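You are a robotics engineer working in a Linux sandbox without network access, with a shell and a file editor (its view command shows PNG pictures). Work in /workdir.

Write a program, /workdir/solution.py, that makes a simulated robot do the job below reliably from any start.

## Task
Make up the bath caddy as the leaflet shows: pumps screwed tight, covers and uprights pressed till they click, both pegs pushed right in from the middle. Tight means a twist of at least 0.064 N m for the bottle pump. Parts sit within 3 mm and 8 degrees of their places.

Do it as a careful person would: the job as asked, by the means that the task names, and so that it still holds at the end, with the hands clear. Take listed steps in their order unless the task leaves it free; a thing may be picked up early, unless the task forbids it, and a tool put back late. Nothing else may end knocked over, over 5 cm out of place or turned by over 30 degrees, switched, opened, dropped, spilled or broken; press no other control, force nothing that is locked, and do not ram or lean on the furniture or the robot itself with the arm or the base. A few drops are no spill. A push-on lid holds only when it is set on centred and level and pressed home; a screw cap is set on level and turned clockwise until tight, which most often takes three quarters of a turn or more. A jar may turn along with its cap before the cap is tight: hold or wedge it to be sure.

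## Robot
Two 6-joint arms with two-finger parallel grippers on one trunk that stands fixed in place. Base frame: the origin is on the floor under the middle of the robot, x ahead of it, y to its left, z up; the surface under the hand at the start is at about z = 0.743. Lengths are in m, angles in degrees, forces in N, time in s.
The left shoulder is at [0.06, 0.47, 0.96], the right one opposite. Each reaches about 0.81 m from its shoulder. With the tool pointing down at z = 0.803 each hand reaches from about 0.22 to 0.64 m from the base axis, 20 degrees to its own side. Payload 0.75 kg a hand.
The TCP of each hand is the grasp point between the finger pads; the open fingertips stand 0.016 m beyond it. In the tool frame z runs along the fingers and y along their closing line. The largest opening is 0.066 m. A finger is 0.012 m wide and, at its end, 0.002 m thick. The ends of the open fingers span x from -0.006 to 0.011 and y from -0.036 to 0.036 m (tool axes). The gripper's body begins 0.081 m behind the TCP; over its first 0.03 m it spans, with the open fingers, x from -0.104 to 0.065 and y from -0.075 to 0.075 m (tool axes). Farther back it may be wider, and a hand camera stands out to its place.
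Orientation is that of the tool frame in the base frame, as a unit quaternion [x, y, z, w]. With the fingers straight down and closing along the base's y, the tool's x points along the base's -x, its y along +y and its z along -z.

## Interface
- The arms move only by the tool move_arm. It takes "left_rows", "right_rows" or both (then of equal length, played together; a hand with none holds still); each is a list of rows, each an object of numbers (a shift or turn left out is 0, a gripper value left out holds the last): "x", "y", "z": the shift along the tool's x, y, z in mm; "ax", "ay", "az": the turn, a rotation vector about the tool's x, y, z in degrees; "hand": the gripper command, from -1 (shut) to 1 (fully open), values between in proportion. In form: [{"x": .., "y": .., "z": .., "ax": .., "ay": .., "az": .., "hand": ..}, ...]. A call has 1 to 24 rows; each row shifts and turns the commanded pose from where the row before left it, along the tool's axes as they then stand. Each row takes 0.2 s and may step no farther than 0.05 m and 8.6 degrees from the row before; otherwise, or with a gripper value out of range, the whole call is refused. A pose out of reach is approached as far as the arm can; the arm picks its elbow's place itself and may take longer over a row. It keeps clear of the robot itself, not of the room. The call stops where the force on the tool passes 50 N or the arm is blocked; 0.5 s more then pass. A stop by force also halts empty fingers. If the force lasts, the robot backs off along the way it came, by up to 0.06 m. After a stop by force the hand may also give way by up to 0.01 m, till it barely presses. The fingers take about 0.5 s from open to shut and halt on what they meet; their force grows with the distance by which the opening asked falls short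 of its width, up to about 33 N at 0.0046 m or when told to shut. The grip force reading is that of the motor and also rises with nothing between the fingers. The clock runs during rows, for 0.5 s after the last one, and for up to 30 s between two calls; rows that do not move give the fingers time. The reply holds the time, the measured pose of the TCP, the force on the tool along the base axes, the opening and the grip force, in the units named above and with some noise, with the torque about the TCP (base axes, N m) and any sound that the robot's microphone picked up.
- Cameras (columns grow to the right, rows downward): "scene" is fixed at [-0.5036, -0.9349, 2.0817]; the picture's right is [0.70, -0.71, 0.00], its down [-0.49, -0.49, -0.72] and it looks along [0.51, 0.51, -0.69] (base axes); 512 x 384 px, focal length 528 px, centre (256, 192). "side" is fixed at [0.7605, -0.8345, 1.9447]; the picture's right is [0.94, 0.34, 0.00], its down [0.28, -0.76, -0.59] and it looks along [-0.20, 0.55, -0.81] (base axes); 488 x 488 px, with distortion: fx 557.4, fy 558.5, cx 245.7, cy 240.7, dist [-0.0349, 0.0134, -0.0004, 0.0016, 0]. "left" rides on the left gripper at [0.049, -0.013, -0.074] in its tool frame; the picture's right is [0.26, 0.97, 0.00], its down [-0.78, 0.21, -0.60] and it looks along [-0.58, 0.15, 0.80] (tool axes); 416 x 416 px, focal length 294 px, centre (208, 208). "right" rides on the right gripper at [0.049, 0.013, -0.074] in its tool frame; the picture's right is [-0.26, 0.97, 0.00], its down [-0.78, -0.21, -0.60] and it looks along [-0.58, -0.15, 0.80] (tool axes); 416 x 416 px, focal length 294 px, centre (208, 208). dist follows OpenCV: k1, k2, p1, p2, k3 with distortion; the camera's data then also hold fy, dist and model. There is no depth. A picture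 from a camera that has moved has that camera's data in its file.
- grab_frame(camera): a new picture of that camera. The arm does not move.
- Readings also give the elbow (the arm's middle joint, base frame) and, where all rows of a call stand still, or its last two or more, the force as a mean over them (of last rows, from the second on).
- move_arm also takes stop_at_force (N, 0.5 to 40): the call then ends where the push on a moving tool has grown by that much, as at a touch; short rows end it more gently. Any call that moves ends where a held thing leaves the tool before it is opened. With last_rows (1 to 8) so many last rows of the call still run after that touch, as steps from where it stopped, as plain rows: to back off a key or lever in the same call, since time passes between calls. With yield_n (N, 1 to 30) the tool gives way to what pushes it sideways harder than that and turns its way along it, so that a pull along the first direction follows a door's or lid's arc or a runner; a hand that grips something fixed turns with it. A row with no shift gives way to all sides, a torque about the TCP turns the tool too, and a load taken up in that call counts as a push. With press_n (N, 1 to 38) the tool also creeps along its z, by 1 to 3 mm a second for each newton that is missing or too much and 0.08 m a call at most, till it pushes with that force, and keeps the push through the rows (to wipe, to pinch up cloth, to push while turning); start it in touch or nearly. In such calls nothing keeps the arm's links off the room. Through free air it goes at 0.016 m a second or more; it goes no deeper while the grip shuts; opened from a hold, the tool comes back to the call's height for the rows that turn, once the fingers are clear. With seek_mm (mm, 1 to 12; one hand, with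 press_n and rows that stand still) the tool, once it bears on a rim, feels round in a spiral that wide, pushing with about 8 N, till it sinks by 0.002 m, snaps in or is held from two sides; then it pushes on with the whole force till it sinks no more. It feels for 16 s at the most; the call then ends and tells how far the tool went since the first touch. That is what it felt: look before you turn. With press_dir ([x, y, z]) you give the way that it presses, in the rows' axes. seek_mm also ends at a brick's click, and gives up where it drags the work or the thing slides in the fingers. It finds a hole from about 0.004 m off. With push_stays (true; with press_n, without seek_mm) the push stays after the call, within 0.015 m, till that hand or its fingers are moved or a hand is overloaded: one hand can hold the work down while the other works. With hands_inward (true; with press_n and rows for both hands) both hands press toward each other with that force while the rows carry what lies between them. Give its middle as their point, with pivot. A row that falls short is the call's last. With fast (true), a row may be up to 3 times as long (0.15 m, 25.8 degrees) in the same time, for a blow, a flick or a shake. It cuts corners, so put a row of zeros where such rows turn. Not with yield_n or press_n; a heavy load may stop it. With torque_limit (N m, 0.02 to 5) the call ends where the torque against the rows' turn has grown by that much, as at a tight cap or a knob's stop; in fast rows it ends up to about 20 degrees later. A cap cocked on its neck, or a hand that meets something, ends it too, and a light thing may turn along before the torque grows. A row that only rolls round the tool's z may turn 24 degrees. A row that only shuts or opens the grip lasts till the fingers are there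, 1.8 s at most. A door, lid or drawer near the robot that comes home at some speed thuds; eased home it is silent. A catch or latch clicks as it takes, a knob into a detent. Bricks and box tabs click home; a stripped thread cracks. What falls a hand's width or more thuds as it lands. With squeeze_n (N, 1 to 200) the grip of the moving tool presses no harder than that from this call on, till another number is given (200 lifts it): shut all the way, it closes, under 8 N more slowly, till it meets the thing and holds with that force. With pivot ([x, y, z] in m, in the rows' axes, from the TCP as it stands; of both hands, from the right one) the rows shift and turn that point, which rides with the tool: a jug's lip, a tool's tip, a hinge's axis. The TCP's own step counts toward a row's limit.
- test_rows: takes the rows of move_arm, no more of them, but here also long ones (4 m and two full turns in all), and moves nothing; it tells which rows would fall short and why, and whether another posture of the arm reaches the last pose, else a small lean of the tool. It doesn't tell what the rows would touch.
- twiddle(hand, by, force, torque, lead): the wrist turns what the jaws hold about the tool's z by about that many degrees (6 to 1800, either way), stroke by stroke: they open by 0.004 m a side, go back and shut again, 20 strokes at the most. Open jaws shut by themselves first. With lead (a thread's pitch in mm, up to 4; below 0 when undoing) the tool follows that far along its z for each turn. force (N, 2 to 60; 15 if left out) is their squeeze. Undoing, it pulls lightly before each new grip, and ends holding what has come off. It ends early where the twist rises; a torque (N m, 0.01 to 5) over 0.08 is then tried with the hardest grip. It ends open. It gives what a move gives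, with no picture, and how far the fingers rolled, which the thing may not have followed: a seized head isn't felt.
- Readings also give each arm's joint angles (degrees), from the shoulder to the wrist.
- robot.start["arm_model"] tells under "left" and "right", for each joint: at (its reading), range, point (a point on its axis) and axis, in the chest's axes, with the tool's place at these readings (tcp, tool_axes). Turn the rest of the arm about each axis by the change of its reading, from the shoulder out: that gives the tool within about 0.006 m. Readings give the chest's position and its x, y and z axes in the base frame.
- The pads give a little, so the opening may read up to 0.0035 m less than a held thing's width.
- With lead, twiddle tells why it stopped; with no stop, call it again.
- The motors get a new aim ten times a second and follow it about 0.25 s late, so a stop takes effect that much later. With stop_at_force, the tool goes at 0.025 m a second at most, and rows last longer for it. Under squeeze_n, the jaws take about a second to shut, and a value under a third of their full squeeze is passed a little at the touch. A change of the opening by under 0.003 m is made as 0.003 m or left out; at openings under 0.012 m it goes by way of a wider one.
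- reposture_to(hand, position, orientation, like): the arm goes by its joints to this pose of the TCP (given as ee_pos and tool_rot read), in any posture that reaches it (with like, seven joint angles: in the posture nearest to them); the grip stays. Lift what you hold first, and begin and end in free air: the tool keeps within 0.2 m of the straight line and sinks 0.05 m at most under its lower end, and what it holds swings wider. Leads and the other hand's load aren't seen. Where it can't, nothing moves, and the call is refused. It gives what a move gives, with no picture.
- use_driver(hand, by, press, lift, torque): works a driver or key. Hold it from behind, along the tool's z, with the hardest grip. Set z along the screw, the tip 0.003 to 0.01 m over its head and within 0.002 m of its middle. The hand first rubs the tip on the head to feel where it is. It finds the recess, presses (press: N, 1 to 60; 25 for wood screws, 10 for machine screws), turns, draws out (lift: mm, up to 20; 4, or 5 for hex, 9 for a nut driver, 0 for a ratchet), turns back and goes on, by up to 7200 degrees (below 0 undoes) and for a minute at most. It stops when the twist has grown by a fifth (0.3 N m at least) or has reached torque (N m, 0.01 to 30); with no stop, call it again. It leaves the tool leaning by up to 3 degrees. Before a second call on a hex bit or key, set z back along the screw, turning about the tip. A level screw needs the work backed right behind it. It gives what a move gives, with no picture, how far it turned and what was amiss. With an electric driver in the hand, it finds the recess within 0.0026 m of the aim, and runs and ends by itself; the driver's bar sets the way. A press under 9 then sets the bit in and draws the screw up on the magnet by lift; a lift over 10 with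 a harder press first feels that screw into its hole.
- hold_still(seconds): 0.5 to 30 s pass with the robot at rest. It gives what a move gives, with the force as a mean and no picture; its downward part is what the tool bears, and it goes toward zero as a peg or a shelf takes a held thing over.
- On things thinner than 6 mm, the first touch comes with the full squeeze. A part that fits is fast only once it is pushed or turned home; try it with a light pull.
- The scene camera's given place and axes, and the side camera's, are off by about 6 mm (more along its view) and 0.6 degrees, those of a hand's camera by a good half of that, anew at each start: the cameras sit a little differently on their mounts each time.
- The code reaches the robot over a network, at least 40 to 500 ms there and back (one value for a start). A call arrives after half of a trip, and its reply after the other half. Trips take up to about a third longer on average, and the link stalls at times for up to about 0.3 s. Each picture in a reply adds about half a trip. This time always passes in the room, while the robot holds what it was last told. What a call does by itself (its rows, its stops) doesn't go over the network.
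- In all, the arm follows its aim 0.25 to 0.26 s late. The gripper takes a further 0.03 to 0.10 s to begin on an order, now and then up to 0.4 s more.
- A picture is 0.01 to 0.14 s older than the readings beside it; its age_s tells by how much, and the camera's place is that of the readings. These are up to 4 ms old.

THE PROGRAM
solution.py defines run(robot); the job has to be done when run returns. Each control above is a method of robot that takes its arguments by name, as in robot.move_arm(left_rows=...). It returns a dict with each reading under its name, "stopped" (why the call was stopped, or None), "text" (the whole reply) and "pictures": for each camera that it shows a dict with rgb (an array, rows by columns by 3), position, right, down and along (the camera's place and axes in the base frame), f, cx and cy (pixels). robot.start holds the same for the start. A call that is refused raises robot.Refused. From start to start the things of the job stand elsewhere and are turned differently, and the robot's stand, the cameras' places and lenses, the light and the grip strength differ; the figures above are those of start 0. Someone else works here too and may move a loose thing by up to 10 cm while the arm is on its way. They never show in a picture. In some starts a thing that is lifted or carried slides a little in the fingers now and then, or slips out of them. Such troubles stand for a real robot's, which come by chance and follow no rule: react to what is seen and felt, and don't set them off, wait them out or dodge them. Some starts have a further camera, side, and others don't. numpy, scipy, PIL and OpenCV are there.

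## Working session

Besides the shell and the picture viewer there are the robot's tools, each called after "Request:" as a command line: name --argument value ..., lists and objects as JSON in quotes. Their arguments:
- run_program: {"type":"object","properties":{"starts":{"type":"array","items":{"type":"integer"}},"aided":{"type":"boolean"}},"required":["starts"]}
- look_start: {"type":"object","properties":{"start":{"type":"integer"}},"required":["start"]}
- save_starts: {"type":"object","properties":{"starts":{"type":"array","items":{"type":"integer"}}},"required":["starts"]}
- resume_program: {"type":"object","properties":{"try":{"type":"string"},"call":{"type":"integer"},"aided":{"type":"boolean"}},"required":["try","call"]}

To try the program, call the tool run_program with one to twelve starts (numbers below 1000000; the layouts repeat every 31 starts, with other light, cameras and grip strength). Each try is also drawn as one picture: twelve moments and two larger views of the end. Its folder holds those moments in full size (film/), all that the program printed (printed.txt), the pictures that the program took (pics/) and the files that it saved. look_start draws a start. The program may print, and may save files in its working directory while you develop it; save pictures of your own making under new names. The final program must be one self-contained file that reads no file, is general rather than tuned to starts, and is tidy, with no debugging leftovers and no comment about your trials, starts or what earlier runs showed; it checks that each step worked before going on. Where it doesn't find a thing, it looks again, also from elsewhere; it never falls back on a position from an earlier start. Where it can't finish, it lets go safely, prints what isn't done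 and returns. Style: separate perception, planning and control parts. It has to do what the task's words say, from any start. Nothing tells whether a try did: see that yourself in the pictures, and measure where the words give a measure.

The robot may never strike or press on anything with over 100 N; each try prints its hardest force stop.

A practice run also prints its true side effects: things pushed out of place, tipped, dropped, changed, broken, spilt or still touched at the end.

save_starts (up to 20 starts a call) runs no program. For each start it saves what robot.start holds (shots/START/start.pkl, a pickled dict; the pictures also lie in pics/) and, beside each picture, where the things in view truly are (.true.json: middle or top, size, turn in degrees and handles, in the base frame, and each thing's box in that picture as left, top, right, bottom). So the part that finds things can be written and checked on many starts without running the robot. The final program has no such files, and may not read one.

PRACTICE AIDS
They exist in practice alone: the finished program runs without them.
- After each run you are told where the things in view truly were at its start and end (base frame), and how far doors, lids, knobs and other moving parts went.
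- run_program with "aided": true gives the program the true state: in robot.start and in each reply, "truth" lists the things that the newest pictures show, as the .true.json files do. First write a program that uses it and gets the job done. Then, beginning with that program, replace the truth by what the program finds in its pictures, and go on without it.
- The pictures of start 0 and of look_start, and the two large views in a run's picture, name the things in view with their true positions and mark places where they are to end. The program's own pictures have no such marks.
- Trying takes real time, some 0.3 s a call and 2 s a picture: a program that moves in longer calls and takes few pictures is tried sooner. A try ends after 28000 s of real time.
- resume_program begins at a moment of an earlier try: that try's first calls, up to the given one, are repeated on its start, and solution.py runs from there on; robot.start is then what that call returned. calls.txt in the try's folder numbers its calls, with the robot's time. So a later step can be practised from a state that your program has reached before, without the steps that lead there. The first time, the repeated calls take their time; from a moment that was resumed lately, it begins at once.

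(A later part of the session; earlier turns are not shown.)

```bash
cd /workdir && ls && wc -l src/*.py && cat src/00_header.py src/10_geometry.py src/20_kinematics.py src/30_shapes.py
```

```text
__pycache__
exp
old
pics
runs
shots
solution.py
src
start0
tmp
tools
    27 src/00_header.py
    86 src/10_geometry.py
   185 src/20_kinematics.py
   111 src/30_shapes.py
   201 src/35_parts.py
   231 src/40_views.py
   112 src/42_calibrate.py
   231 src/44_detect.py
   141 src/48_world.py
   119 src/50_paths.py
   307 src/54_grasps.py
   160 src/60_arm.py
    93 src/70_hands.py
   248 src/80_handling.py
   169 src/90_task.py
  2421 total
"""Make up the bath caddy as its leaflet shows, with two arms and the cameras on their hands.

The file has five parts: geometry and models, perception, planning, control, and the task itself.
Lengths are in metres and angles in degrees, except in the part drawings, which are in millimetres.
"""
import functools
import heapq
import itertools
from collections import Counter
from dataclasses import dataclass, field

import cv2
import numpy as np
from scipy import ndimage
from scipy.spatial import ConvexHull
from scipy.spatial.transform import Rotation

cv2.setNumThreads(1)

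MM = 0.001
HANDS = ("left", "right")
SIDE = {"left": 1, "right": -1}
OTHER = {"left": "right", "right": "left"}


class Trouble(Exception):
    """A step did not go as planned."""
# ======================================================================================================
# Geometry
# ======================================================================================================

def unit(v):
    v = np.asarray(v, float)
    return v / np.maximum(np.linalg.norm(v, axis=-1, keepdims=True), 1e-12)


def wrap(angle, period=360.0):
    return (angle + period / 2) % period - period / 2


def turn(axis, angle):
    """Pose(s) turned about the x, y or z axis."""
    angle = np.radians(angle)
    i = "xyz".index(axis)
    j, k = (i + 1) % 3, (i + 2) % 3
    T = np.zeros(np.shape(angle) + (4, 4))
    T[..., i, i] = T[..., 3, 3] = 1
    T[..., j, j] = T[..., k, k] = np.cos(angle)
    T[..., k, j] = np.sin(angle)
    T[..., j, k] = -np.sin(angle)
    return T


def shift(x=0.0, y=0.0, z=0.0):
    """Pose(s) shifted along the axes."""
    T = np.zeros(np.broadcast(x, y, z).shape + (4, 4)) + np.eye(4)
    T[..., 0, 3], T[..., 1, 3], T[..., 2, 3] = x, y, z
    return T


def inverse(T):
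    return np.linalg.inv(T)


def carry(T, points):
    """Points moved by the pose(s) T."""
    points = np.asarray(points, float)
    moved = points @ np.swapaxes(T[..., :3, :3], -1, -2)
    return moved + (T[..., None, :3, 3] if points.ndim > 1 else T[..., :3, 3])


def screw(x):
    """Pose from a shift (m) and a rotation vector (rad)."""
    T = shift(*x[:3])
    T[:3, :3] = Rotation.from_rotvec(x[3:]).as_matrix()
    return T


def unscrew(T):
    return np.r_[T[:3, 3], Rotation.from_matrix(T[:3, :3]).as_rotvec()]


def about(point, T):
    """The motion T carried out about a point instead of the origin."""
    return shift(*point) @ T @ shift(*-np.asarray(point))


def angle_between(a, b):
    return np.degrees(np.arccos(np.clip(np.sum(unit(a) * unit(b), -1), -1, 1)))


def heading(v):
    return np.degrees(np.arctan2(v[..., 1], v[..., 0]))


def swing(a, b):
    """The least turn that takes direction a to direction b."""
    return screw(np.r_[0, 0, 0, unit(np.cross(a, b)) * np.radians(angle_between(a, b))])


def blend(A, B, shares):
    """Poses on the straight way from A to B."""
    step = unscrew(inverse(A) @ B)
    return np.array([A @ screw(step * share) for share in shares])


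def respace(points, marks, wanted):
    """Points at the wanted marks along a polyline whose corners lie at the given marks."""
    return np.stack([np.interp(wanted, marks, column) for column in np.transpose(points)], 1)


UP = np.array([0.0, 0.0, 1.0])
TOOL_DOWN = np.diag([-1.0, 1.0, -1.0, 1.0])
# ======================================================================================================
# Arm model
# ======================================================================================================

UPPER_ARM = (0.05955, 0.3)
FOREARM = 0.3
WRIST_TO_TCP = 0.1997
JOINT_AXES = "zyyxyx"
LINKS = (shift(), shift(), shift(UPPER_ARM[0], 0, UPPER_ARM[1]) @ turn("y", -90), shift(FOREARM), shift(), shift(),
         shift(WRIST_TO_TCP) @ turn("y", 90))
JOINT_SIGNS = {"left": np.array([-1, 1, 1, -1, 1, -1]), "right": np.ones(6)}


def shoulder(hand):
    return np.array([0.06, 0.47 * SIDE[hand], 0.96])


def reach_to(points):
    """How far points lie, seen from above, from the nearer shoulder."""
    return np.hypot(points[..., 0] - shoulder("left")[0], np.abs(points[..., 1]) - shoulder("left")[1])


def nearer_hand(point):
    return "left" if point[1] > 0 else "right"


def link_frames(hand, q, errors=(np.eye(4),) * 6):
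    """The frames in which the six joints turn, then the tool's, for one posture or many."""
    q = np.asarray(q, float)
    T, frames = shift(*shoulder(hand)), []
    for i, axis in enumerate(JOINT_AXES):
        frames.append(T @ (LINKS[i] @ errors[i]))
        T = frames[-1] @ turn(axis, q[..., i])
    return frames + [T @ LINKS[6]]


def forward(hand, q):
    return link_frames(hand, q)[-1]


def joint_axes(hand, q):
    """A point on each joint's axis, the axes' directions, and the tool's pose."""
    frames = link_frames(hand, q)
    points = np.array([frame[:3, 3] for frame in frames[:6]])
    axes = np.array([frame[:3, "xyz".index(axis)] for frame, axis in zip(frames, JOINT_AXES)])
    return points, axes, frames[6]


def jacobian(hand, q):
    """The tool's shift (m) and turn (rad) in the base frame for a degree of each joint."""
    points, axes, tool = joint_axes(hand, q)
    return np.radians(np.vstack([np.cross(axes, tool[:3, 3] - points).T, axes.T]))


def pose_gap(A, B):
    """The shift and the turn, in the base frame, that take pose A to pose B."""
    return np.r_[B[:3, 3] - A[:3, 3], unscrew(B @ inverse(A))[3:]]


def joint_step(hand, q, A, B):
    """The small change of posture q that moves the tool from A to B."""
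    return np.linalg.lstsq(jacobian(hand, q), pose_gap(A, B), rcond=1e-3)[0]


def posture(hand, T):
    """Joint angles, elbow up, for tool pose(s); NaN where out of reach."""
    upper = np.hypot(*UPPER_ARM)
    crank = np.degrees(np.arctan2(*UPPER_ARM))
    wrist = T[..., :3, 3] - T[..., :3, 2] * WRIST_TO_TCP - shoulder(hand)
    span = np.linalg.norm(wrist, axis=-1)
    with np.errstate(invalid="ignore"):
        rise = np.arccos((upper ** 2 + span ** 2 - FOREARM ** 2) / (2 * upper * span))
        bend = np.arccos((upper ** 2 + FOREARM ** 2 - span ** 2) / (2 * upper * FOREARM))
    q0 = heading(wrist)
    q1 = np.degrees(np.arctan2(np.hypot(wrist[..., 0], wrist[..., 1]), wrist[..., 2]) - rise) - crank
    q2 = 180 - np.degrees(bend) + crank
    M = turn("y", 90 - q1 - q2) @ turn("z", -q0) @ T @ turn("y", -90)
    q3 = np.degrees(np.arctan2(M[..., 1, 0], -M[..., 2, 0]))
    q4 = np.degrees(np.arccos(np.clip(M[..., 0, 0], -1, 1)))
    q5 = np.degrees(np.arctan2(M[..., 0, 1], M[..., 0, 2]))
    return np.stack([q0, q1, q2, q3, q4, q5], -1)


def joint_margin(q):
    """Degrees by which postures stay clear of the joint stops, a straight elbow and a straight wrist."""
    low = np.array([-150, -70, 25, -168, 16, -168])
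    high = np.array([150, 67, 165, 168, 118, 168])
    return np.nan_to_num(np.minimum(q - low, high - q).min(-1), nan=-99.0)


def steps_between(hand, postures):
    """The shifts (mm) and turns (degrees), along the tool's own axes, from each posture to the next."""
    poses = forward(hand, postures)
    steps = inverse(poses[:-1]) @ poses[1:]
    return steps[:, :3, 3] / MM, Rotation.from_matrix(steps[:, :3, :3]).as_rotvec(degrees=True)


def measure_path(hand, postures, stride, twist):
    """A path's postures, close together, and how far along each is in steps of stride mm or twist degrees."""
    count = len(postures)
    postures = respace(postures, np.arange(count), np.linspace(0, count - 1, (count - 1) * (60 // count + 2) + 1))
    shifts, turns = (np.linalg.norm(steps, axis=1) for steps in steps_between(hand, postures))
    swings = np.maximum(turns, 0.7 * np.abs(np.diff(postures, axis=0)).max(1))
    return postures, np.r_[0, np.cumsum(np.maximum(shifts / stride, swings / twist) + 1e-9)]


def droop(hand, q):
    """Degrees by which the arm's own weight pulls its soft joints from their command."""
    points, axes, tool = joint_axes(hand, q)
    fore = points[3] - points[2]
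    links = ((0.8, (points[1] + points[2]) / 2), (0.32, points[2] + 0.35 * fore), (0.41, points[2] + 0.85 * fore),
             (0.12, points[3] + 0.05 * tool[:3, 2]), (0.45, points[3] + 0.11 * tool[:3, 2] - 0.02 * tool[:3, 0]))
    torque = np.zeros(6)
    for count, (mass, centre) in enumerate(links, 2):
        torque[:count] += np.sum(axes * np.cross(centre - points, -9.81 * mass * UP), 1)[:count]
    return torque * [0, 0.17, 0.15, 1.0, 0.6, 0]


def pose_from(position, axes):
    T = shift(*position)
    T[:3, :3] = axes.as_matrix()
    return T


def read_tool(hand, reply):
    return pose_from(reply[f"{hand}_ee_pos"], Rotation.from_quat(reply[f"{hand}_tool_rot"]))


def read_camera(picture):
    axes = np.array([picture["right"], picture["down"], picture["along"]]).T
    return pose_from(picture["position"], Rotation.from_matrix(axes))


def read_joints(hand, reply):
    """The motors' angles, made finer than their rounded readings with the help of the tool's pose."""
    q = np.array(reply[f"{hand}_joint angles"], float)[[0, 1, 3, 4, 5, 6]] * JOINT_SIGNS[hand]
    miss = pose_gap(forward(hand, q), read_tool(hand, reply))
    weight = np.repeat([1 / 0.00007, 1 / 0.0008], 3)
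    system = np.vstack([jacobian(hand, q) * weight[:, None], np.eye(6) / 0.04])
    return q + np.linalg.lstsq(system, np.r_[miss * weight, np.zeros(6)], rcond=None)[0]


class Calibration:
    """How an arm and its camera truly lie, given the motors' readings.

    The errors are a small screw before each joint and one at the camera, then each joint's flex under weight.
    """

    def __init__(self, hand, given_mount):
        self.hand, self.given_mount = hand, given_mount
        spread = np.tile([0.5 * MM] * 3 + [0.07] * 3, (7, 1))
        spread[0] = [2 * MM] * 3 + [0.2] * 3
        spread[6] = [3 * MM, 3 * MM, 6 * MM, 0.3, 0.3, 0.3]
        for i, (axis, offset) in enumerate(zip(JOINT_AXES, (1.2, 0.7, 0.7, 3, 3, 3))):
            spread[i, 3 + "xyz".index(axis)] = offset
        spread[:, 3:] = np.radians(spread[:, 3:])
        self.spread = np.r_[spread.ravel(), np.full(6, 0.4)]
        self.errors = np.zeros(len(self.spread))
        self.correct(0.0)

    def correct(self, step):
        self.errors += step
        screws = [screw(x) for x in self.errors[:42].reshape(7, 6)]
        self.links, self.mount = screws[:6], self.given_mount @ screws[6]

    def frames(self, motors):
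        return link_frames(self.hand, motors + self.errors[42:] * droop(self.hand, motors), self.links)

    def tool(self, motors):
        return self.frames(motors)[-1]

    def motors_for(self, q):
        """The motor angles that truly put the tool where the ideal arm has it in posture q."""
        motors = q.copy()
        for _ in range(3):
            motors += joint_step(self.hand, q, self.tool(motors), forward(self.hand, q))
        return motors

    def sensitivity(self, motors, points, pulls):
        """Change of measured edge positions with each error; pulls are their gradients in space."""
        frames = self.frames(motors)
        frames[-1] = frames[-1] @ self.mount
        columns = [np.c_[pulls @ F[:3, :3], np.cross(points - F[:3, 3], pulls) @ F[:3, :3]] for F in frames]
        joints = np.stack([columns[i][:, 3 + "xyz".index(axis)] for i, axis in enumerate(JOINT_AXES)], 1)
        return -np.hstack(columns + [joints * np.radians(droop(self.hand, motors))])
# ======================================================================================================
# Solid models
# ======================================================================================================

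def block(x, y, z):
    """Corners of a box; each side is a (from, to) pair or a length about zero."""
    spans = [side if np.ndim(side) else (-side / 2, side / 2) for side in (x, y, z)]
    return np.array(list(itertools.product(*spans)), float)


def circle(diameter, z, sides=24):
    angle = np.arange(sides) * 2 * np.pi / sides
    return np.c_[np.cos(angle) * diameter / 2, np.sin(angle) * diameter / 2, np.full(sides, float(z))]


def drum(diameter, bottom, top, sides=24):
    return np.vstack([circle(diameter, bottom, sides), circle(diameter, top, sides)])


def rim(x, y, length, width, z):
    """A level rectangle, as a closed outline."""
    return np.array([[x + i * length / 2, y + j * width / 2, z] for i, j in ((-1, -1), (1, -1), (1, 1), (-1, 1))])


def skin(solids, pitch):
    """Points all over the faces of convex solids, about pitch apart and with the corners among them."""
    points = list(solids)
    for corners in solids:
        for a, b, c in corners[ConvexHull(corners).simplices]:
            n = 1 + int(2 * np.linalg.norm([a - b, b - c, c - a], axis=1).max() / pitch)
            points.append([a + (b - a) * i / n + (c - a) * j / n for i in range(n + 1) for j in range(n + 1 - i)])
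    points, kept = np.vstack(points), []
    while len(points):
        kept.append(points[0])
        points = points[np.linalg.norm(points - points[0], axis=1) > 0.8 * pitch]
    return np.array(kept) * MM


class Shape:
    """A union of convex solids, with the edges that a camera sees on it and points all over its skin.

    Solids are given by their corners; marks are closed outlines on a face, such as the rim of a pocket.
    """

    def __init__(self, solids, marks=(), pitch=4.0):
        hulls = [ConvexHull(corners * MM) for corners in solids]
        faces = [np.unique(hull.equations.round(7), axis=0) for hull in hulls]
        self.solids = [hull.points for hull in hulls]
        self.planes = np.vstack(faces)
        self.first_plane = np.cumsum([0] + [len(planes) for planes in faces[:-1]])
        edges = [edge for hull in hulls for edge in self._hull_edges(hull)]
        for outline in marks:
            normal = unit(np.cross(outline[1] - outline[0], outline[2] - outline[1]))
            edges += [(a * MM, b * MM, normal, normal) for a, b in zip(outline, np.roll(outline, -1, 0))]
        self._sample_edges(edges, pitch * MM)
        corners = np.vstack(self.solids)
        scatter = np.random.default_rng(0).uniform(corners.min(0), corners.max(0), (1000, 3))
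        self.core = scatter[self.distance(scatter) < -MM][:80]
        self.skin = skin(solids, max(6.0, np.ptp(corners, axis=0).max() / MM / 18))
        self.resize(1.0)

    @staticmethod
    def _hull_edges(hull):
        for i, (corners, neighbours) in enumerate(zip(hull.simplices, hull.neighbors)):
            for opposite, j in enumerate(neighbours):
                normals = hull.equations[[i, j], :3]
                if i < j and normals[0] @ normals[1] < 0.9995:
                    yield (*hull.points[np.delete(corners, opposite)], *normals)

    def _sample_edges(self, edges, pitch):
        rows = []
        for a, b, normal, other in edges:
            count = max(1, round(np.linalg.norm(b - a) / pitch))
            rows += [(a + (b - a) * (i + 0.5) / count, unit(b - a), normal, other) for i in range(count)]
        points, tangents, normals, others = np.swapaxes(np.array(rows), 0, 1)
        bend = np.sum(normals * others, 1)
        mark = bend > 0.9999
        probes = [points + 0.3 * MM * unit(v) for v in (normals - others, others - normals, normals + others)]
        keep = mark | np.all([self.distance(probe) > 0 for probe in probes], 0)
        self.points, self.tangents = points[keep], tangents[keep]
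        self.normals = np.stack([normals[keep], others[keep]])
        self.sharp = (mark | (bend < 0.6))[keep]

    def resize(self, factor):
        self.points, self.core, self.skin = self.points * factor, self.core * factor, self.skin * factor
        self.planes = self.planes * [1, 1, 1, factor]
        self.solids = [corners * factor for corners in self.solids]
        self.corners = np.vstack(self.solids)
        self.middle = (self.corners.min(0) + self.corners.max(0)) / 2
        self.radius = np.linalg.norm(self.corners - self.middle, axis=1).max()

    def distance(self, points):
        """A lower bound of each point's distance from the shape, negative inside."""
        heights = points @ self.planes[:, :3].T + self.planes[:, 3]
        return np.maximum.reduceat(heights, self.first_plane, -1).min(-1)

    def hides(self, points, eye):
        """Which of the points the shape hides from the eye."""
        start = points @ self.planes[:, :3].T + self.planes[:, 3]
        slope = self.planes[:, :3] @ eye + self.planes[:, 3] - start + 1e-12
        crossing = -start / slope
        enter = np.maximum.reduceat(np.where(slope < 0, crossing, 0), self.first_plane, 1)
        leave = np.minimum.reduceat(np.where(slope > 0, crossing, 1), self.first_plane, 1)
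        return (np.maximum(enter, 0) < np.minimum(leave, 1)).any(1)

    def edges_facing(self, eye):
        """Indices of the edge points that face the eye, and which of them lie on an outline."""
        front = np.sum(self.normals * unit(eye - self.points), -1)
        outline = (front[0] > 0) != (front[1] > 0)
        index = np.flatnonzero(outline | (self.sharp & (front.min(0) > 0.15)))
        return index, outline[index]
```

```bash
cd /workdir && cat src/35_parts.py
```

```text
# ======================================================================================================
# The kit, drawn in millimetres at its nominal size; each part's z points up as it sits in the caddy
# ======================================================================================================

@dataclass(eq=False)
class Rest:
    """A way in which a thing can lie or stand."""
    attitude: np.ndarray = field(default_factory=shift)
    period: float = 360     # it looks the same again after this turn about the vertical; 0 if it is round
    lift: float = 0         # height of its lowest point over the table
    hidden: float = 0       # height up to which a rack may hide it
    firm: bool = True       # whether a flat face fixes its height and tilt


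@dataclass(eq=False)
class Pinch:
    """A place where the fingers can take a thing."""
    point: tuple
    axis: str               # the thing's axis along which the fingers close
    width: float
    cost: float = 0.0
    spin: float = 0.0       # turn of that axis about the thing's z
    sunk: bool = False      # whether the fingers reach it through pockets


@dataclass(eq=False)
class Kind:
    """A sort of thing: how it looks, how it can lie and how it is held."""
    name: str
    shape: Shape
    colours: tuple
    period: float           # it is the same again after this turn about its z; 0 if it is round
    rests: tuple
    pinches: tuple = ()
    squeeze: float = 200


@dataclass(eq=False)
class Thing:
    kind: Kind
    pose: np.ndarray
    rest: Rest = None
    score: float = 0.0      # how well the pictures last bore it out
    place: "Place" = None   # where it sits, once it is part of the caddy

    @property
    def shape(self):
        return self.kind.shape

    @property
    def middle(self):
        return carry(self.pose, self.shape.middle)

    @property
    def corners(self):
        return carry(self.pose, self.shape.corners)

    def distance(self, points):
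        return self.shape.distance(carry(inverse(self.pose), points))


def alike(kind, pose):
    """The poses in which a thing fills the same space in the same way."""
    return pose @ turn("z", np.arange(0, 360, kind.period or 15))


def solid(name, corners, pose=np.eye(4)):
    """A thing that is known by its outline alone."""
    return Thing(Kind(name, Shape([corners], pitch=500), (), 360, ()), pose)


def base_kind():
    rims = [rim(0, 0, 49.8, 9.5, 26)]
    for s in (-1, 1):
        rims += [rim(108 * s, 0, 13, 27, 26), rim(0, 38 * s, 51.8, 29.7, 26)]
        rims += [rim(62 * s, 38 * t, 43.8, 43.8, 26) for t in (-1, 1)]
    shape = Shape([block(256.3, 140.3, (0, 28))], rims, 6)
    return Kind("base", shape, ("wood",), 180, (Rest(period=180),), (Pinch((0, 0, 19), "y", 46.3, sunk=True),))


def pump_rack_kind():
    holes = [rim(x, 0, 9.5, 9.5, 66) for _, x in SLOTS["pump rack"]]
    shape = Shape([block(250.5, 36.2, (0, 66))], holes, 6)
    return Kind("pump rack", shape, ("wood", "brown", "orange"), 180, (Rest(period=180),))


def token_rack_kind():
    slots = [rim(-85, 0, 14.5, 28.4, 25.5), rim(-20, 0, 14.5, 28.4, 25.5), rim(65, 0, 52, 12.4, 25.5)]
    shape = Shape([block(230.3, 52.2, (0, 25.7))], slots, 6)
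    return Kind("token rack", shape, ("wood", "brown", "orange"), 360, (Rest(),))


def token_kind():
    shape = Shape([np.vstack([block(48, 8, (0, 58)), block(2, 8, (58, 69.7))])], pitch=3)
    rests = (Rest(period=180, lift=4, hidden=28, firm=False), Rest(turn("x", 90)))
    pinches = (Pinch((0, 0, 52), "y", 8), Pinch((0, 0, 44), "x", 48, 1.0))
    return Kind("token", shape, ("orange", "yellow", "brown", "red", "wood"), 180, rests, pinches)


def soap_kind(colour):
    rests = (Rest(period=180), Rest(turn("x", 90), 180), Rest(turn("y", 90), 180))
    pinches = (Pinch((0, 0, 44), "y", 28), Pinch((0, 0, 44), "x", 49.8, 0.4))
    return Kind(f"{colour} soap", Shape([block(49.8, 28, (0, 59.4))]), (colour,), 180, rests, pinches, 18)


def bottle_kind(colour):
    shape = Shape([block(41, 41, (0, 65.7)), drum(31.5, 65.7, 73.7), drum(18.4, 73.7, 87.8)], [circle(12.2, 87.8)])
    pinches = (Pinch((0, 0, 52), "y", 42), Pinch((0, 0, 60), "y", 42, 0.5),
               *(Pinch((0, 0, 83), "y", 18.4, 2.0, spin) for spin in range(0, 90, 15)))
    return Kind(f"{colour} bottle", shape, (colour,), 90, (Rest(period=90), Rest(turn("x", 90))), pinches, 18)


def pump_kind():
    shape = Shape([drum(4.2, 0, 59), drum(26.4, 59, 76.2), drum(8.2, 76.2, 83), drum(16, 83, 97.2)], pitch=3)
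    rests = (Rest(period=0, lift=6.5, hidden=66, firm=False), Rest(turn("y", 91), firm=False),
             Rest(turn("y", 104), firm=False))
    pinches = (Pinch((0, 0, 68.5), "y", 26), *(Pinch((0, 0, z), "y", 4.2, 4.5 - z / 20) for z in (8, 25, 42)))
    return Kind("pump", shape, ("white",), 0, rests, pinches, 18)


def cover_kind():
    rests = (Rest(period=0), Rest(turn("y", 90), 180))
    pinches = tuple(Pinch((0, 0, z), "y", 38.2, cost) for z, cost in ((36, 0), (24, 0.4), (11, 1.5)))
    return Kind("cover", Shape([drum(38.6, 0, 50.4)]), ("white",), 0, rests, pinches, 11)


def upright_kind():
    hole = [np.c_[np.full(4, 5.8 * s), rim(0, 163.6, 9.5, 9.3, 0)[::s, :2]] for s in (-1, 1)]
    shape = Shape([block(11.7, 26.1, (0, 22)), block(15.8, 34.2, (22, 147)), block(11.6, 24.2, (147, 176.5))], hole, 3)
    rests = (Rest(turn("y", 90)), Rest(period=180, hidden=28, firm=False), Rest(turn("x", 90)))
    pinches = (*(Pinch((0, 0, z), "y", 34, abs(z - 110) / 50) for z in (35, 62, 90, 115, 137)),
               Pinch((0, 0, 130), "x", 16), Pinch((0, 0, 10), "y", 26, 3), Pinch((0, 0, 165), "y", 24, 2))
    return Kind("upright", shape, ("wood",), 180, rests, pinches)


def handle_kind():
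    slots = [rim(108 * s, 0, 13.4, 25.2, 11.8) for s in (-1, 1)]
    pinches = tuple(Pinch((x, 0, 6.5), "y", 38, abs(x) / 30) for x in (0, -25, 25))
    return Kind("handle", Shape([block(260, 38, (0, 11.8))], slots, 5), ("brown",), 180, (Rest(period=180),), pinches)


def peg_kind():
    shank = np.vstack([block((0, 18.3), 8.1, (0, 8)), block((18.3, 24.9), 4.1, (0, 4))])
    shape = Shape([block((-21.8, 0), 13.9, (0, 16.2)), shank], pitch=2)
    rests = (Rest(), Rest(turn("x", 90)), Rest(turn("x", -90)), Rest(turn("x", 180)))
    return Kind("peg", shape, ("red",), 360, rests, (Pinch((-14, 0, 11), "y", 14), Pinch((-12, 0, 8), "z", 16.2)))


SLOTS = {"pump rack": [("pump", 65.2 * i) for i in (-1.5, -0.5, 0.5, 1.5)],
         "token rack": [("upright", -85), ("upright", -20), ("token", 65)]}
KINDS = {kind.name: kind for kind in (
    base_kind(), pump_rack_kind(), token_rack_kind(), handle_kind(),
    *map(bottle_kind, ("yellow", "green", "pink", "blue")), *map(soap_kind, ("black", "orange")),
    upright_kind(), token_kind(), peg_kind(), cover_kind(), pump_kind())}
COUNT = {"upright": 2, "peg": 2, "pump": 4, "cover": 4}


@dataclass(eq=False)
class Place:
    """Where the leaflet puts a part: x runs along the base to the right, y to its back."""
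    part: str
    position: tuple
    gates: tuple            # heights over the landing at which the part has to enter something on its way down
    host: str = "base"      # what it goes into or onto
    fastening: str = ""
    spin: float = 0
    proud: float = 0        # how much higher it lands than it sits once it is screwed or pressed home
    short: float = 0        # how far back along its own x it lands, to be slid home from there

    def __str__(self):
        x, y, _ = np.sign(self.position).astype(int)
        return " ".join(filter(None, [("", "back", "front")[y], ("", "right", "left")[x], self.part]))

    def seat(self, scale):
        return shift(*np.array(self.position) * MM * scale) @ turn("z", self.spin)

    def rise(self, scale):
        """From how high over its landing the part comes straight down."""
        return (max(self.gates, default=18) * scale + 18) * MM


BOTTLE_POCKETS = {"blue": (-62, 38), "pink": (62, 38), "green": (-62, -38), "yellow": (62, -38)}
LEAFLET = (
    [Place("token", (0, 0, 6.3), (22,))],
    [Place("black soap", (0, -38, 6.3), (22,)), Place("orange soap", (0, 38, 6.3), (22,))],
    [Place(f"{colour} bottle", (*pocket, 6.3), (22,)) for colour, pocket in BOTTLE_POCKETS.items()],
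    [Place("pump", (*pocket, 21), (67, 8), "bottle", "screw", proud=6) for pocket in BOTTLE_POCKETS.values()],
    [Place("cover", (*pocket, 74.2), (43, 22), "bottle", "press", proud=0.8) for pocket in BOTTLE_POCKETS.values()],
    [Place("upright", (108 * s, 0, 6), (21,), "base", "press", proud=1) for s in (-1, 1)],
    [Place("handle", (0, 0, 153), (30,), "upright")],
    [Place("peg", (102.2 * s, 0, 164.8), (), "upright", "squeeze", spin=90 - 90 * s, short=31) for s in (-1, 1)],
)


def finger_solids(opening):
    """The two fingers in the tool frame (mm), for an opening in metres."""
    sections = [block(x, y, (z, z)) for x, y, z in (
        ((-1.5, 8.5), (0, 1.2), 16.6), ((-17, 16.5), (3.5, 19.5), -24), ((-26, 29), (5.5, 26), -44),
        ((-29, 29), (5.5, 26), -56), ((-22, 22), (5.5, 26), -73))]
    pieces = [np.vstack(pair) + [0, opening / MM / 2, 0] for pair in zip(sections, sections[1:])]
    return [piece * [1, s, 1] for piece in pieces for s in (-1, 1)]
```

```bash
cd /workdir && cat src/40_views.py src/42_calibrate.py
```

```text
# ======================================================================================================
# Perception: pictures, and fitting models to their edges
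# ======================================================================================================

# Tints against the mat: log red over green, log blue over green, and log brightness.
TINTS = {
    "mat": [(0, 0, 0), (0, 0, -0.5), (-0.05, 0.02, -1.0)],
    "white": [(0.17, -0.12, 0.7), (0.13, -0.08, 0.3)],
    "black": [(0.14, -0.08, -0.35), (0.14, -0.08, -0.9)],
    "wood": [(0.3, -0.4, 0.7), (0.36, -0.62, 0.4), (0.36, -0.55, 0.0)],
    "brown": [(0.39, -0.25, -0.1), (0.35, -0.3, -0.7)],
    "orange": [(0.6, -0.85, 0.2), (0.58, -0.5, 0.2), (0.65, -1.15, 0.0)],
    "red": [(0.85, -0.25, -0.1), (0.95, -0.5, -0.3)],
    "yellow": [(0.35, -1.15, 0.1), (0.4, -1.8, -0.2)],
    "green": [(-0.25, -0.65, -0.3)],
    "pink": [(0.66, 0.06, 0.2)],
    "blue": [(-0.08, 0.42, -0.45), (-0.4, 0.42, -0.7), (-0.2, 0.2, -0.2)],
}
LABELS = ["unseen", *TINTS]
TINT_WEIGHT = np.float32([1.0, 0.8, 0.25])


def log_colour(rgb):
    return np.log(rgb.astype(np.float32) + 12) @ np.float32([[1, -1, 0], [0, -1, 1], [1 / 3] * 3]).T


def sample(image, pixels, method=cv2.INTER_LINEAR):
    """The image's values at an array of (column, row) places."""
    flat = pixels.reshape(len(pixels), -1, 2).astype(np.float32)
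    return cv2.remap(image, flat, None, method).reshape(pixels.shape[:-1] + image.shape[2:])


class View:
    """One picture of a hand's camera, with the camera's place."""

    def __init__(self, picture, hand, motors, opening):
        self.image = cv2.GaussianBlur(np.asarray(picture["rgb"], np.uint8), (0, 0), 0.6)
        self.focal, self.centre = picture["f"], np.array([picture["cx"], picture["cy"]]) - 0.5
        self.hand, self.motors, self.opening = hand, motors, opening
        self.labels = None

    def locate(self, calibration):
        """Place the camera by its arm's calibration, and note how far each pixel is from the fingers."""
        free = np.zeros(self.image.shape[:2], np.uint8)
        free[1:-1, 1:-1] = 1
        self.place(calibration.mount)
        for corners in finger_solids(self.opening):
            cv2.fillConvexPoly(free, cv2.convexHull(self.project(corners * MM).round().astype(np.int32)), 0)
        self.room = np.clip(cv2.distanceTransform(free, cv2.DIST_L2, 3) - 3, 0, 255).astype(np.uint8)
        return self.place(calibration.tool(self.motors) @ calibration.mount)

    def place(self, camera):
        self.camera, self.to_camera, self.eye = camera, inverse(camera), camera[:3, 3]
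        return self

    def project(self, points):
        local = carry(self.to_camera, points)
        return local[..., :2] / np.maximum(local[..., 2:], 0.004) * self.focal + self.centre

    def room_at(self, points):
        return sample(self.room, self.project(points), cv2.INTER_NEAREST)

    def label(self, mat):
        """Name each pixel's colour, given the mat's colour in this camera."""
        tint = log_colour(self.image) - np.float32(mat)
        on_mat = (np.abs(tint[..., :2]).max(-1) < 0.04) & (self.room > 0)
        if on_mat.mean() > 0.05:
            tint[..., 2] -= np.clip(np.percentile(tint[on_mat, 2], 60), -0.35, 0.35)
        centres = np.float32([tint for tints in TINTS.values() for tint in tints]) * TINT_WEIGHT
        owners = np.uint8([LABELS.index(name) for name, tints in TINTS.items() for _ in tints])
        nearness = (tint * TINT_WEIGHT).reshape(-1, 3) @ centres.T - 0.5 * np.sum(centres ** 2, 1)
        self.labels = owners[nearness.argmax(1)].reshape(self.room.shape) * (self.room > 0)
        return self


def mat_colour(views, table):
    """The colour of the bluish mat in one camera's pictures of the table."""
    ground = np.array([(x, y, table) for x in np.arange(0.35, 0.75, 0.02) for y in np.arange(-0.5, 0.5, 0.02)])
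    colours = np.vstack([log_colour(sample(view.image, view.project(ground)))[view.room_at(ground) > 0]
                         for view in views])
    blueness = colours[:, 1] - colours[:, 0]
    return np.median(colours[np.abs(blueness - np.percentile(blueness, 70)) < 0.08], 0)


def unhidden(points, eye, things):
    """Which of the points can be seen from the eye past the things."""
    seen = np.ones(len(points), bool)
    if not len(points):
        return seen
    points = points + unit(eye - points) * 3.5 * MM
    middle = points.mean(0)
    spread = np.linalg.norm(points - middle, axis=1).max()
    for thing in things:
        offset, sight = thing.middle - middle, unit(eye - middle)
        if np.linalg.norm(offset - sight * max(offset @ sight, 0)) < spread + thing.shape.radius:
            to_thing = inverse(thing.pose)
            seen[seen] = ~thing.shape.hides(carry(to_thing, points[seen]), carry(to_thing, eye))
    return seen


class Edges:
    """The edges that a view shows within some pixels of where a thing's model puts them."""

    def __init__(self, view, thing, others, reach):
        self.view, self.thing = view, thing
        index, outline = thing.shape.edges_facing(carry(inverse(thing.pose), view.eye))
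        points = carry(thing.pose, thing.shape.points[index])
        seen = view.room_at(points) > min(reach, 3)
        seen[seen] = unhidden(points[seen], view.eye, [thing] + [other for other in others if other is not thing])
        self.index, self.outline = index[seen], outline[seen]
        self.count = len(self.index)
        if self.count:
            self._search(points[seen], reach)

    def _search(self, points, reach):
        pixels = self.view.project(points)
        tangents = self.thing.shape.tangents[self.index] @ self.thing.pose[:3, :3].T
        along = unit(self.view.project(points + tangents * MM) - pixels)
        self.across = along[:, ::-1] * [1, -1]
        steps = np.arange(-reach - 1, reach + 1.01, 0.5)
        line = pixels[:, None] + self.across[:, None] * steps[:, None]
        before, on, after = (sample(self.view.image, line + along[:, None] * k).astype(np.float32) for k in (-1, 0, 1))
        profile = (before + on + after) / 3
        slope = np.linalg.norm(profile[:, 2:] - profile[:, :-2], axis=2)
        skew = np.linalg.norm(after - before, axis=2)[:, 2:-2] / 2
        left, centre, right = slope[:, :-2], slope[:, 1:-1], slope[:, 2:]
        peaks = centre * ((centre >= left) & (centre >= right) & (centre > 1.5 * skew))
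        best = np.arange(self.count), (peaks / (1 + (steps[2:-2] / reach) ** 2)).argmax(1)
        fine = 0.25 * (left - right)[best] / np.minimum((left - 2 * centre + right)[best], -1e-6)
        self.pixels = pixels + self.across * (steps[2:-2][best[1]] + np.clip(fine, -0.3, 0.3))[:, None]
        self.weight = np.clip((peaks[best] - 3) / 7, 0, 1)

    def linearised(self):
        """The model's points, the gradients of their pixel positions across the edges, and the misses."""
        view = self.view
        points = carry(self.thing.pose, self.thing.shape.points[self.index])
        local = carry(view.to_camera, points)
        pixels = local[:, :2] / local[:, 2:] * view.focal
        pulls = np.c_[self.across * view.focal, -np.sum(self.across * pixels, 1)] / local[:, 2:]
        return points, pulls @ view.camera[:3, :3].T, np.sum((self.pixels - view.centre - pixels) * self.across, 1)

    def hits(self):
        """For each point, how surely the picture has an edge within a pixel or half a millimetre of it."""
        _, pulls, miss = self.linearised()
        return self.weight * (np.abs(miss) < np.maximum(1.0, 0.6 * MM * np.linalg.norm(pulls, axis=1)))


def find_edges(views, things, others, reach):
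    found = (Edges(view, thing, others, reach) for view in views for thing in things)
    return [edges for edges in found if edges.count > 3]


def edge_support(found):
    """The share of the modelled edges that the pictures bear out; outlines count most."""
    if not found:
        return 0.0
    importance = np.concatenate([np.where(edges.outline, 1.0, 0.4) for edges in found])
    return float(np.concatenate([edges.hits() for edges in found]) @ importance / (importance.sum() + 5))


def robust_step(system, miss, weight, tolerance, spread, so_far):
    """One Gauss-Newton step that discounts outliers; spread is the prior's, so_far the way already gone."""
    step = np.zeros(system.shape[1])
    for slack in (3, 1.5, 1, 1):
        trust = weight / (1 + ((miss - system @ step) / (tolerance * slack)) ** 2)
        normal = system.T @ (system * trust[:, None]) + np.diag(spread ** -2.0)
        step = np.linalg.solve(normal, system.T @ (trust * miss) - so_far / spread ** 2)
    return step


def leeway(across=10.0, up=0.001, tilt=0.001, spin=15.0):
    """Prior spread of a pose: millimetres across and up, degrees of tilt and of spin."""
    return np.r_[np.array([across, across, up]) * MM, np.radians([tilt, tilt, spin])]


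def move_together(things, motion):
    """Move things as one body; a round thing alone is not spun about its axis, since no picture shows that."""
    for thing in things:
        pose = screw(unscrew(motion @ thing.pose))
        if len(things) == 1 and not thing.kind.period:
            pose[:3, :3] = (swing(thing.pose[:3, 2], pose[:3, 2]) @ thing.pose)[:3, :3]
        thing.pose = pose


def fit_things(things, views, others, spread, reaches=(5, 3, 2), frame=None):
    """Move the things, as one body, onto the edges in the views; returns the edges' support.

    The spread holds along and about the axes of the frame, by default an upright one in the first thing's middle.
    """
    frame = shift(*things[0].middle) if frame is None else frame
    so_far, found = np.zeros(6), []
    for reach in reaches:
        found = find_edges(views, things, [*things, *others], reach)
        if not found:
            break
        points, pulls, miss = map(np.concatenate, zip(*(edges.linearised() for edges in found)))
        blur = np.hypot(0.9, 0.4 * MM * np.linalg.norm(pulls, axis=1))
        points, pulls = carry(inverse(frame), points), pulls @ frame[:3, :3] / blur[:, None]
        weight = np.concatenate([edges.weight for edges in found])
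        step = robust_step(np.c_[pulls, np.cross(points, pulls)], miss / blur, weight, reach / 4, spread, so_far)
        so_far += step
        move_together(things, frame @ screw(step) @ inverse(frame))
    return edge_support(found)


def track(things, views, others, spread, scatter, enough, frame=None):
    """Fit things where they are thought to be and, while the support is not enough, from places scattered round."""
    frame = shift(*things[0].middle) if frame is None else frame
    jolts = np.random.default_rng(0).normal(size=(24, 6)) * scatter * np.linspace(0, 1, 24)[:, None] ** 0.3
    start, best = things[0].pose, (-1.0, 0.0, None)
    for jolt in jolts:
        move_together(things, frame @ screw(jolt) @ inverse(frame) @ start @ inverse(things[0].pose))
        support = fit_things(things, views, others, spread, (9, 5, 3, 2), frame)
        best = max(best, (support - 0.08 * jolt.any(), support, things[0].pose), key=lambda trial: trial[0])
        if best[1] >= enough:
            break
    move_together(things, best[2] @ inverse(things[0].pose))
    return best[1]


def best_views(thing, views, count):
    """The views that show most of a thing, from close by and from different sides."""
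    points = carry(thing.pose, thing.shape.points[::max(1, len(thing.shape.points) // 30)])
    sights = np.array([view.eye for view in views]) - thing.middle
    merit = np.array([np.mean(view.room_at(points) > 1) for view in views]) / np.linalg.norm(sights, axis=1)
    chosen = []
    while len(chosen) < count and merit.max() > 0:
        chosen.append(merit.argmax())
        merit *= np.clip(angle_between(sights, sights[chosen[-1]]) / 25, 0.3, 1)
        merit[chosen[-1]] = 0
    return [views[i] for i in chosen]
# ======================================================================================================
# Perception: calibrating the arms on the kit itself
# ======================================================================================================

def flatten(view, image, corner, size, cell, height, method=cv2.INTER_LINEAR):
    """An image as it lies on a level plane: rows run along y and columns along x from the corner."""
    lens = np.array([[view.focal, 0, view.centre[0]], [0, view.focal, view.centre[1]], [0, 0, 1]])
    plane = np.array([[cell, 0, corner[0]], [0, cell, corner[1]], [0, 0, height], [0, 0, 1]])
    mapping = lens @ view.to_camera[:3] @ plane
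    flat = cv2.warpPerspective(image, mapping, size, flags=method | cv2.WARP_INVERSE_MAP)
    flat[np.add.outer(np.arange(size[1]) * mapping[2, 1], np.arange(size[0]) * mapping[2, 0]) < -mapping[2, 2]] = 0
    return flat


@functools.cache
def base_patterns():
    """The base from above, light with dark pockets on a dark ground, in 4 mm cells at every turn."""
    drawing = np.zeros((340, 340), np.float32)
    patches = [(0, 0, 286, 170, -1), (0, 0, 256, 140, 1), (0, 0, 50, 9, -1)]
    for s in (-1, 1):
        patches += [(108 * s, 0, 13, 27, -1), (0, 38 * s, 52, 30, -1), (62 * s, 38, 44, 44, -1),
                    (62 * s, -38, 44, 44, -1)]
    for *outline, shade in patches:
        cv2.fillPoly(drawing, [np.int32(rim(*outline, 0)[:, :2] + 170)], shade)
    patterns = {}
    for yaw in range(0, 180, 6):
        turned = cv2.warpAffine(drawing, cv2.getRotationMatrix2D((170, 170), -yaw, 1), drawing.shape)
        patterns[yaw] = cv2.resize(turned, (85, 85), interpolation=cv2.INTER_AREA) * 16 / np.abs(drawing).sum()
    return patterns


def sight_base(view, table):
    """The base as a single, uncalibrated view has it, with the support of its edges."""
    red = view.image[..., 0].astype(np.float32)
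    dark, light = np.percentile(red[view.room > 10], [15, 95])
    shades = np.clip((red - 0.4 * dark - 0.6 * light) / 35, -1, 1).astype(np.float32) * (view.room > 10)
    best, pose = 0.25, None
    for height in table + np.array([0.005, 0.03, 0.055]):
        flat = flatten(view, shades, (0.1, -0.42), (190, 210), 4 * MM, height)
        for yaw, pattern in base_patterns().items():
            _, score, _, (i, j) = cv2.minMaxLoc(cv2.matchTemplate(flat, pattern, cv2.TM_CCORR))
            if score > best:
                best = score
                pose = shift(0.1 + (i + 42) * 4 * MM, -0.42 + (j + 42) * 4 * MM, height - 28 * MM) @ turn("z", yaw)
    if pose is None:
        return 0.0, None
    base = Thing(KINDS["base"], pose, KINDS["base"].rests[0])
    return fit_things([base], [view], [], leeway(20, 20, 8, 15), (10, 8, 6, 4, 3, 2)), base


def adjust(world, found, tolerance):
    """One step of fitting both arms' errors, the table's height, the kit's size and the things' places."""
    things = list({id(edges.thing): edges.thing for edges in found}.values())
    calibrations = [world.calibration[hand] for hand in HANDS]
    width = len(calibrations[0].errors)
    rows, misses, weights = [], [], []
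    for edges in found:
        keep = slice(None, None, max(1, edges.count // 60))
        points, pulls, miss = (values[keep] for values in edges.linearised())
        row = np.zeros((len(miss), 2 * width + 2 + 3 * len(things)))
        arm, place = HANDS.index(edges.view.hand), 2 * width + 2 + 3 * things.index(edges.thing)
        lever = points - edges.thing.pose[:3, 3]
        row[:, arm * width:(arm + 1) * width] = calibrations[arm].sensitivity(edges.view.motors, points, pulls)
        row[:, 2 * width:2 * width + 2] = np.c_[pulls[:, 2], np.sum(lever * pulls, 1)]
        row[:, place:place + 3] = np.c_[pulls[:, :2], np.cross(lever, pulls)[:, 2]]
        rows.append(row)
        misses.append(miss)
        weights.append(edges.weight[keep])
    free = np.zeros(2 + 3 * len(things))
    step = robust_step(np.vstack(rows), np.concatenate(misses), np.concatenate(weights), tolerance,
                       np.concatenate([c.spread for c in calibrations] + [free + 0.1]),
                       np.concatenate([c.errors for c in calibrations] + [free]))
    left, right, (rise, growth), moves = np.split(step, [width, 2 * width, 2 * width + 2])
    calibrations[0].correct(left)
    calibrations[1].correct(right)
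    for thing, (x, y, spin) in zip(things, moves.reshape(-1, 3)):
        thing.pose = shift(x, y) @ about(thing.pose[:3, 3], turn("z", np.degrees(spin))) @ thing.pose
    world.rescale(rise, 1 + growth)
    for view in {id(edges.view): edges.view for edges in found}.values():
        calibration = world.calibration[view.hand]
        view.place(calibration.tool(view.motors) @ calibration.mount)


def calibrate_on_base(world, views):
    """Bring both arms' views of the base into agreement; False if too few of them show it."""
    sightings = [(view, base) for view in views for support, base in [sight_base(view, world.table)] if support > 0.6]
    if min(sum(view.hand == hand for view, _ in sightings) for hand in HANDS) < 5:
        return False
    first = sightings[0][1]
    world.base = Thing(first.kind, shift(*first.pose[:2, 3], world.table) @ turn("z", heading(first.pose[:, 0])),
                       first.rest)
    world.things = [world.base]
    found = []
    for view, base in sightings:
        if base.pose[:, 0] @ world.base.pose[:, 0] < 0:
            base.pose = base.pose @ turn("z", 180)
        found.append(Edges(view, base, [], 2))
        found[-1].thing = world.base
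    for tolerance in (50, 10, 3, 1, 0.6):
        adjust(world, found, tolerance)
    return True


def refine_calibration(world, views):
    """Fit the arms' errors to everything known that lies flat on the table."""
    things = [thing for thing in world.things if thing.rest and thing.rest.firm]
    for reach in (3, 2):
        for view in views:
            view.locate(world.calibration[view.hand])
        adjust(world, find_edges(views, things, world.things, reach), reach / 4)
    for view in views:
        view.locate(world.calibration[view.hand])
```

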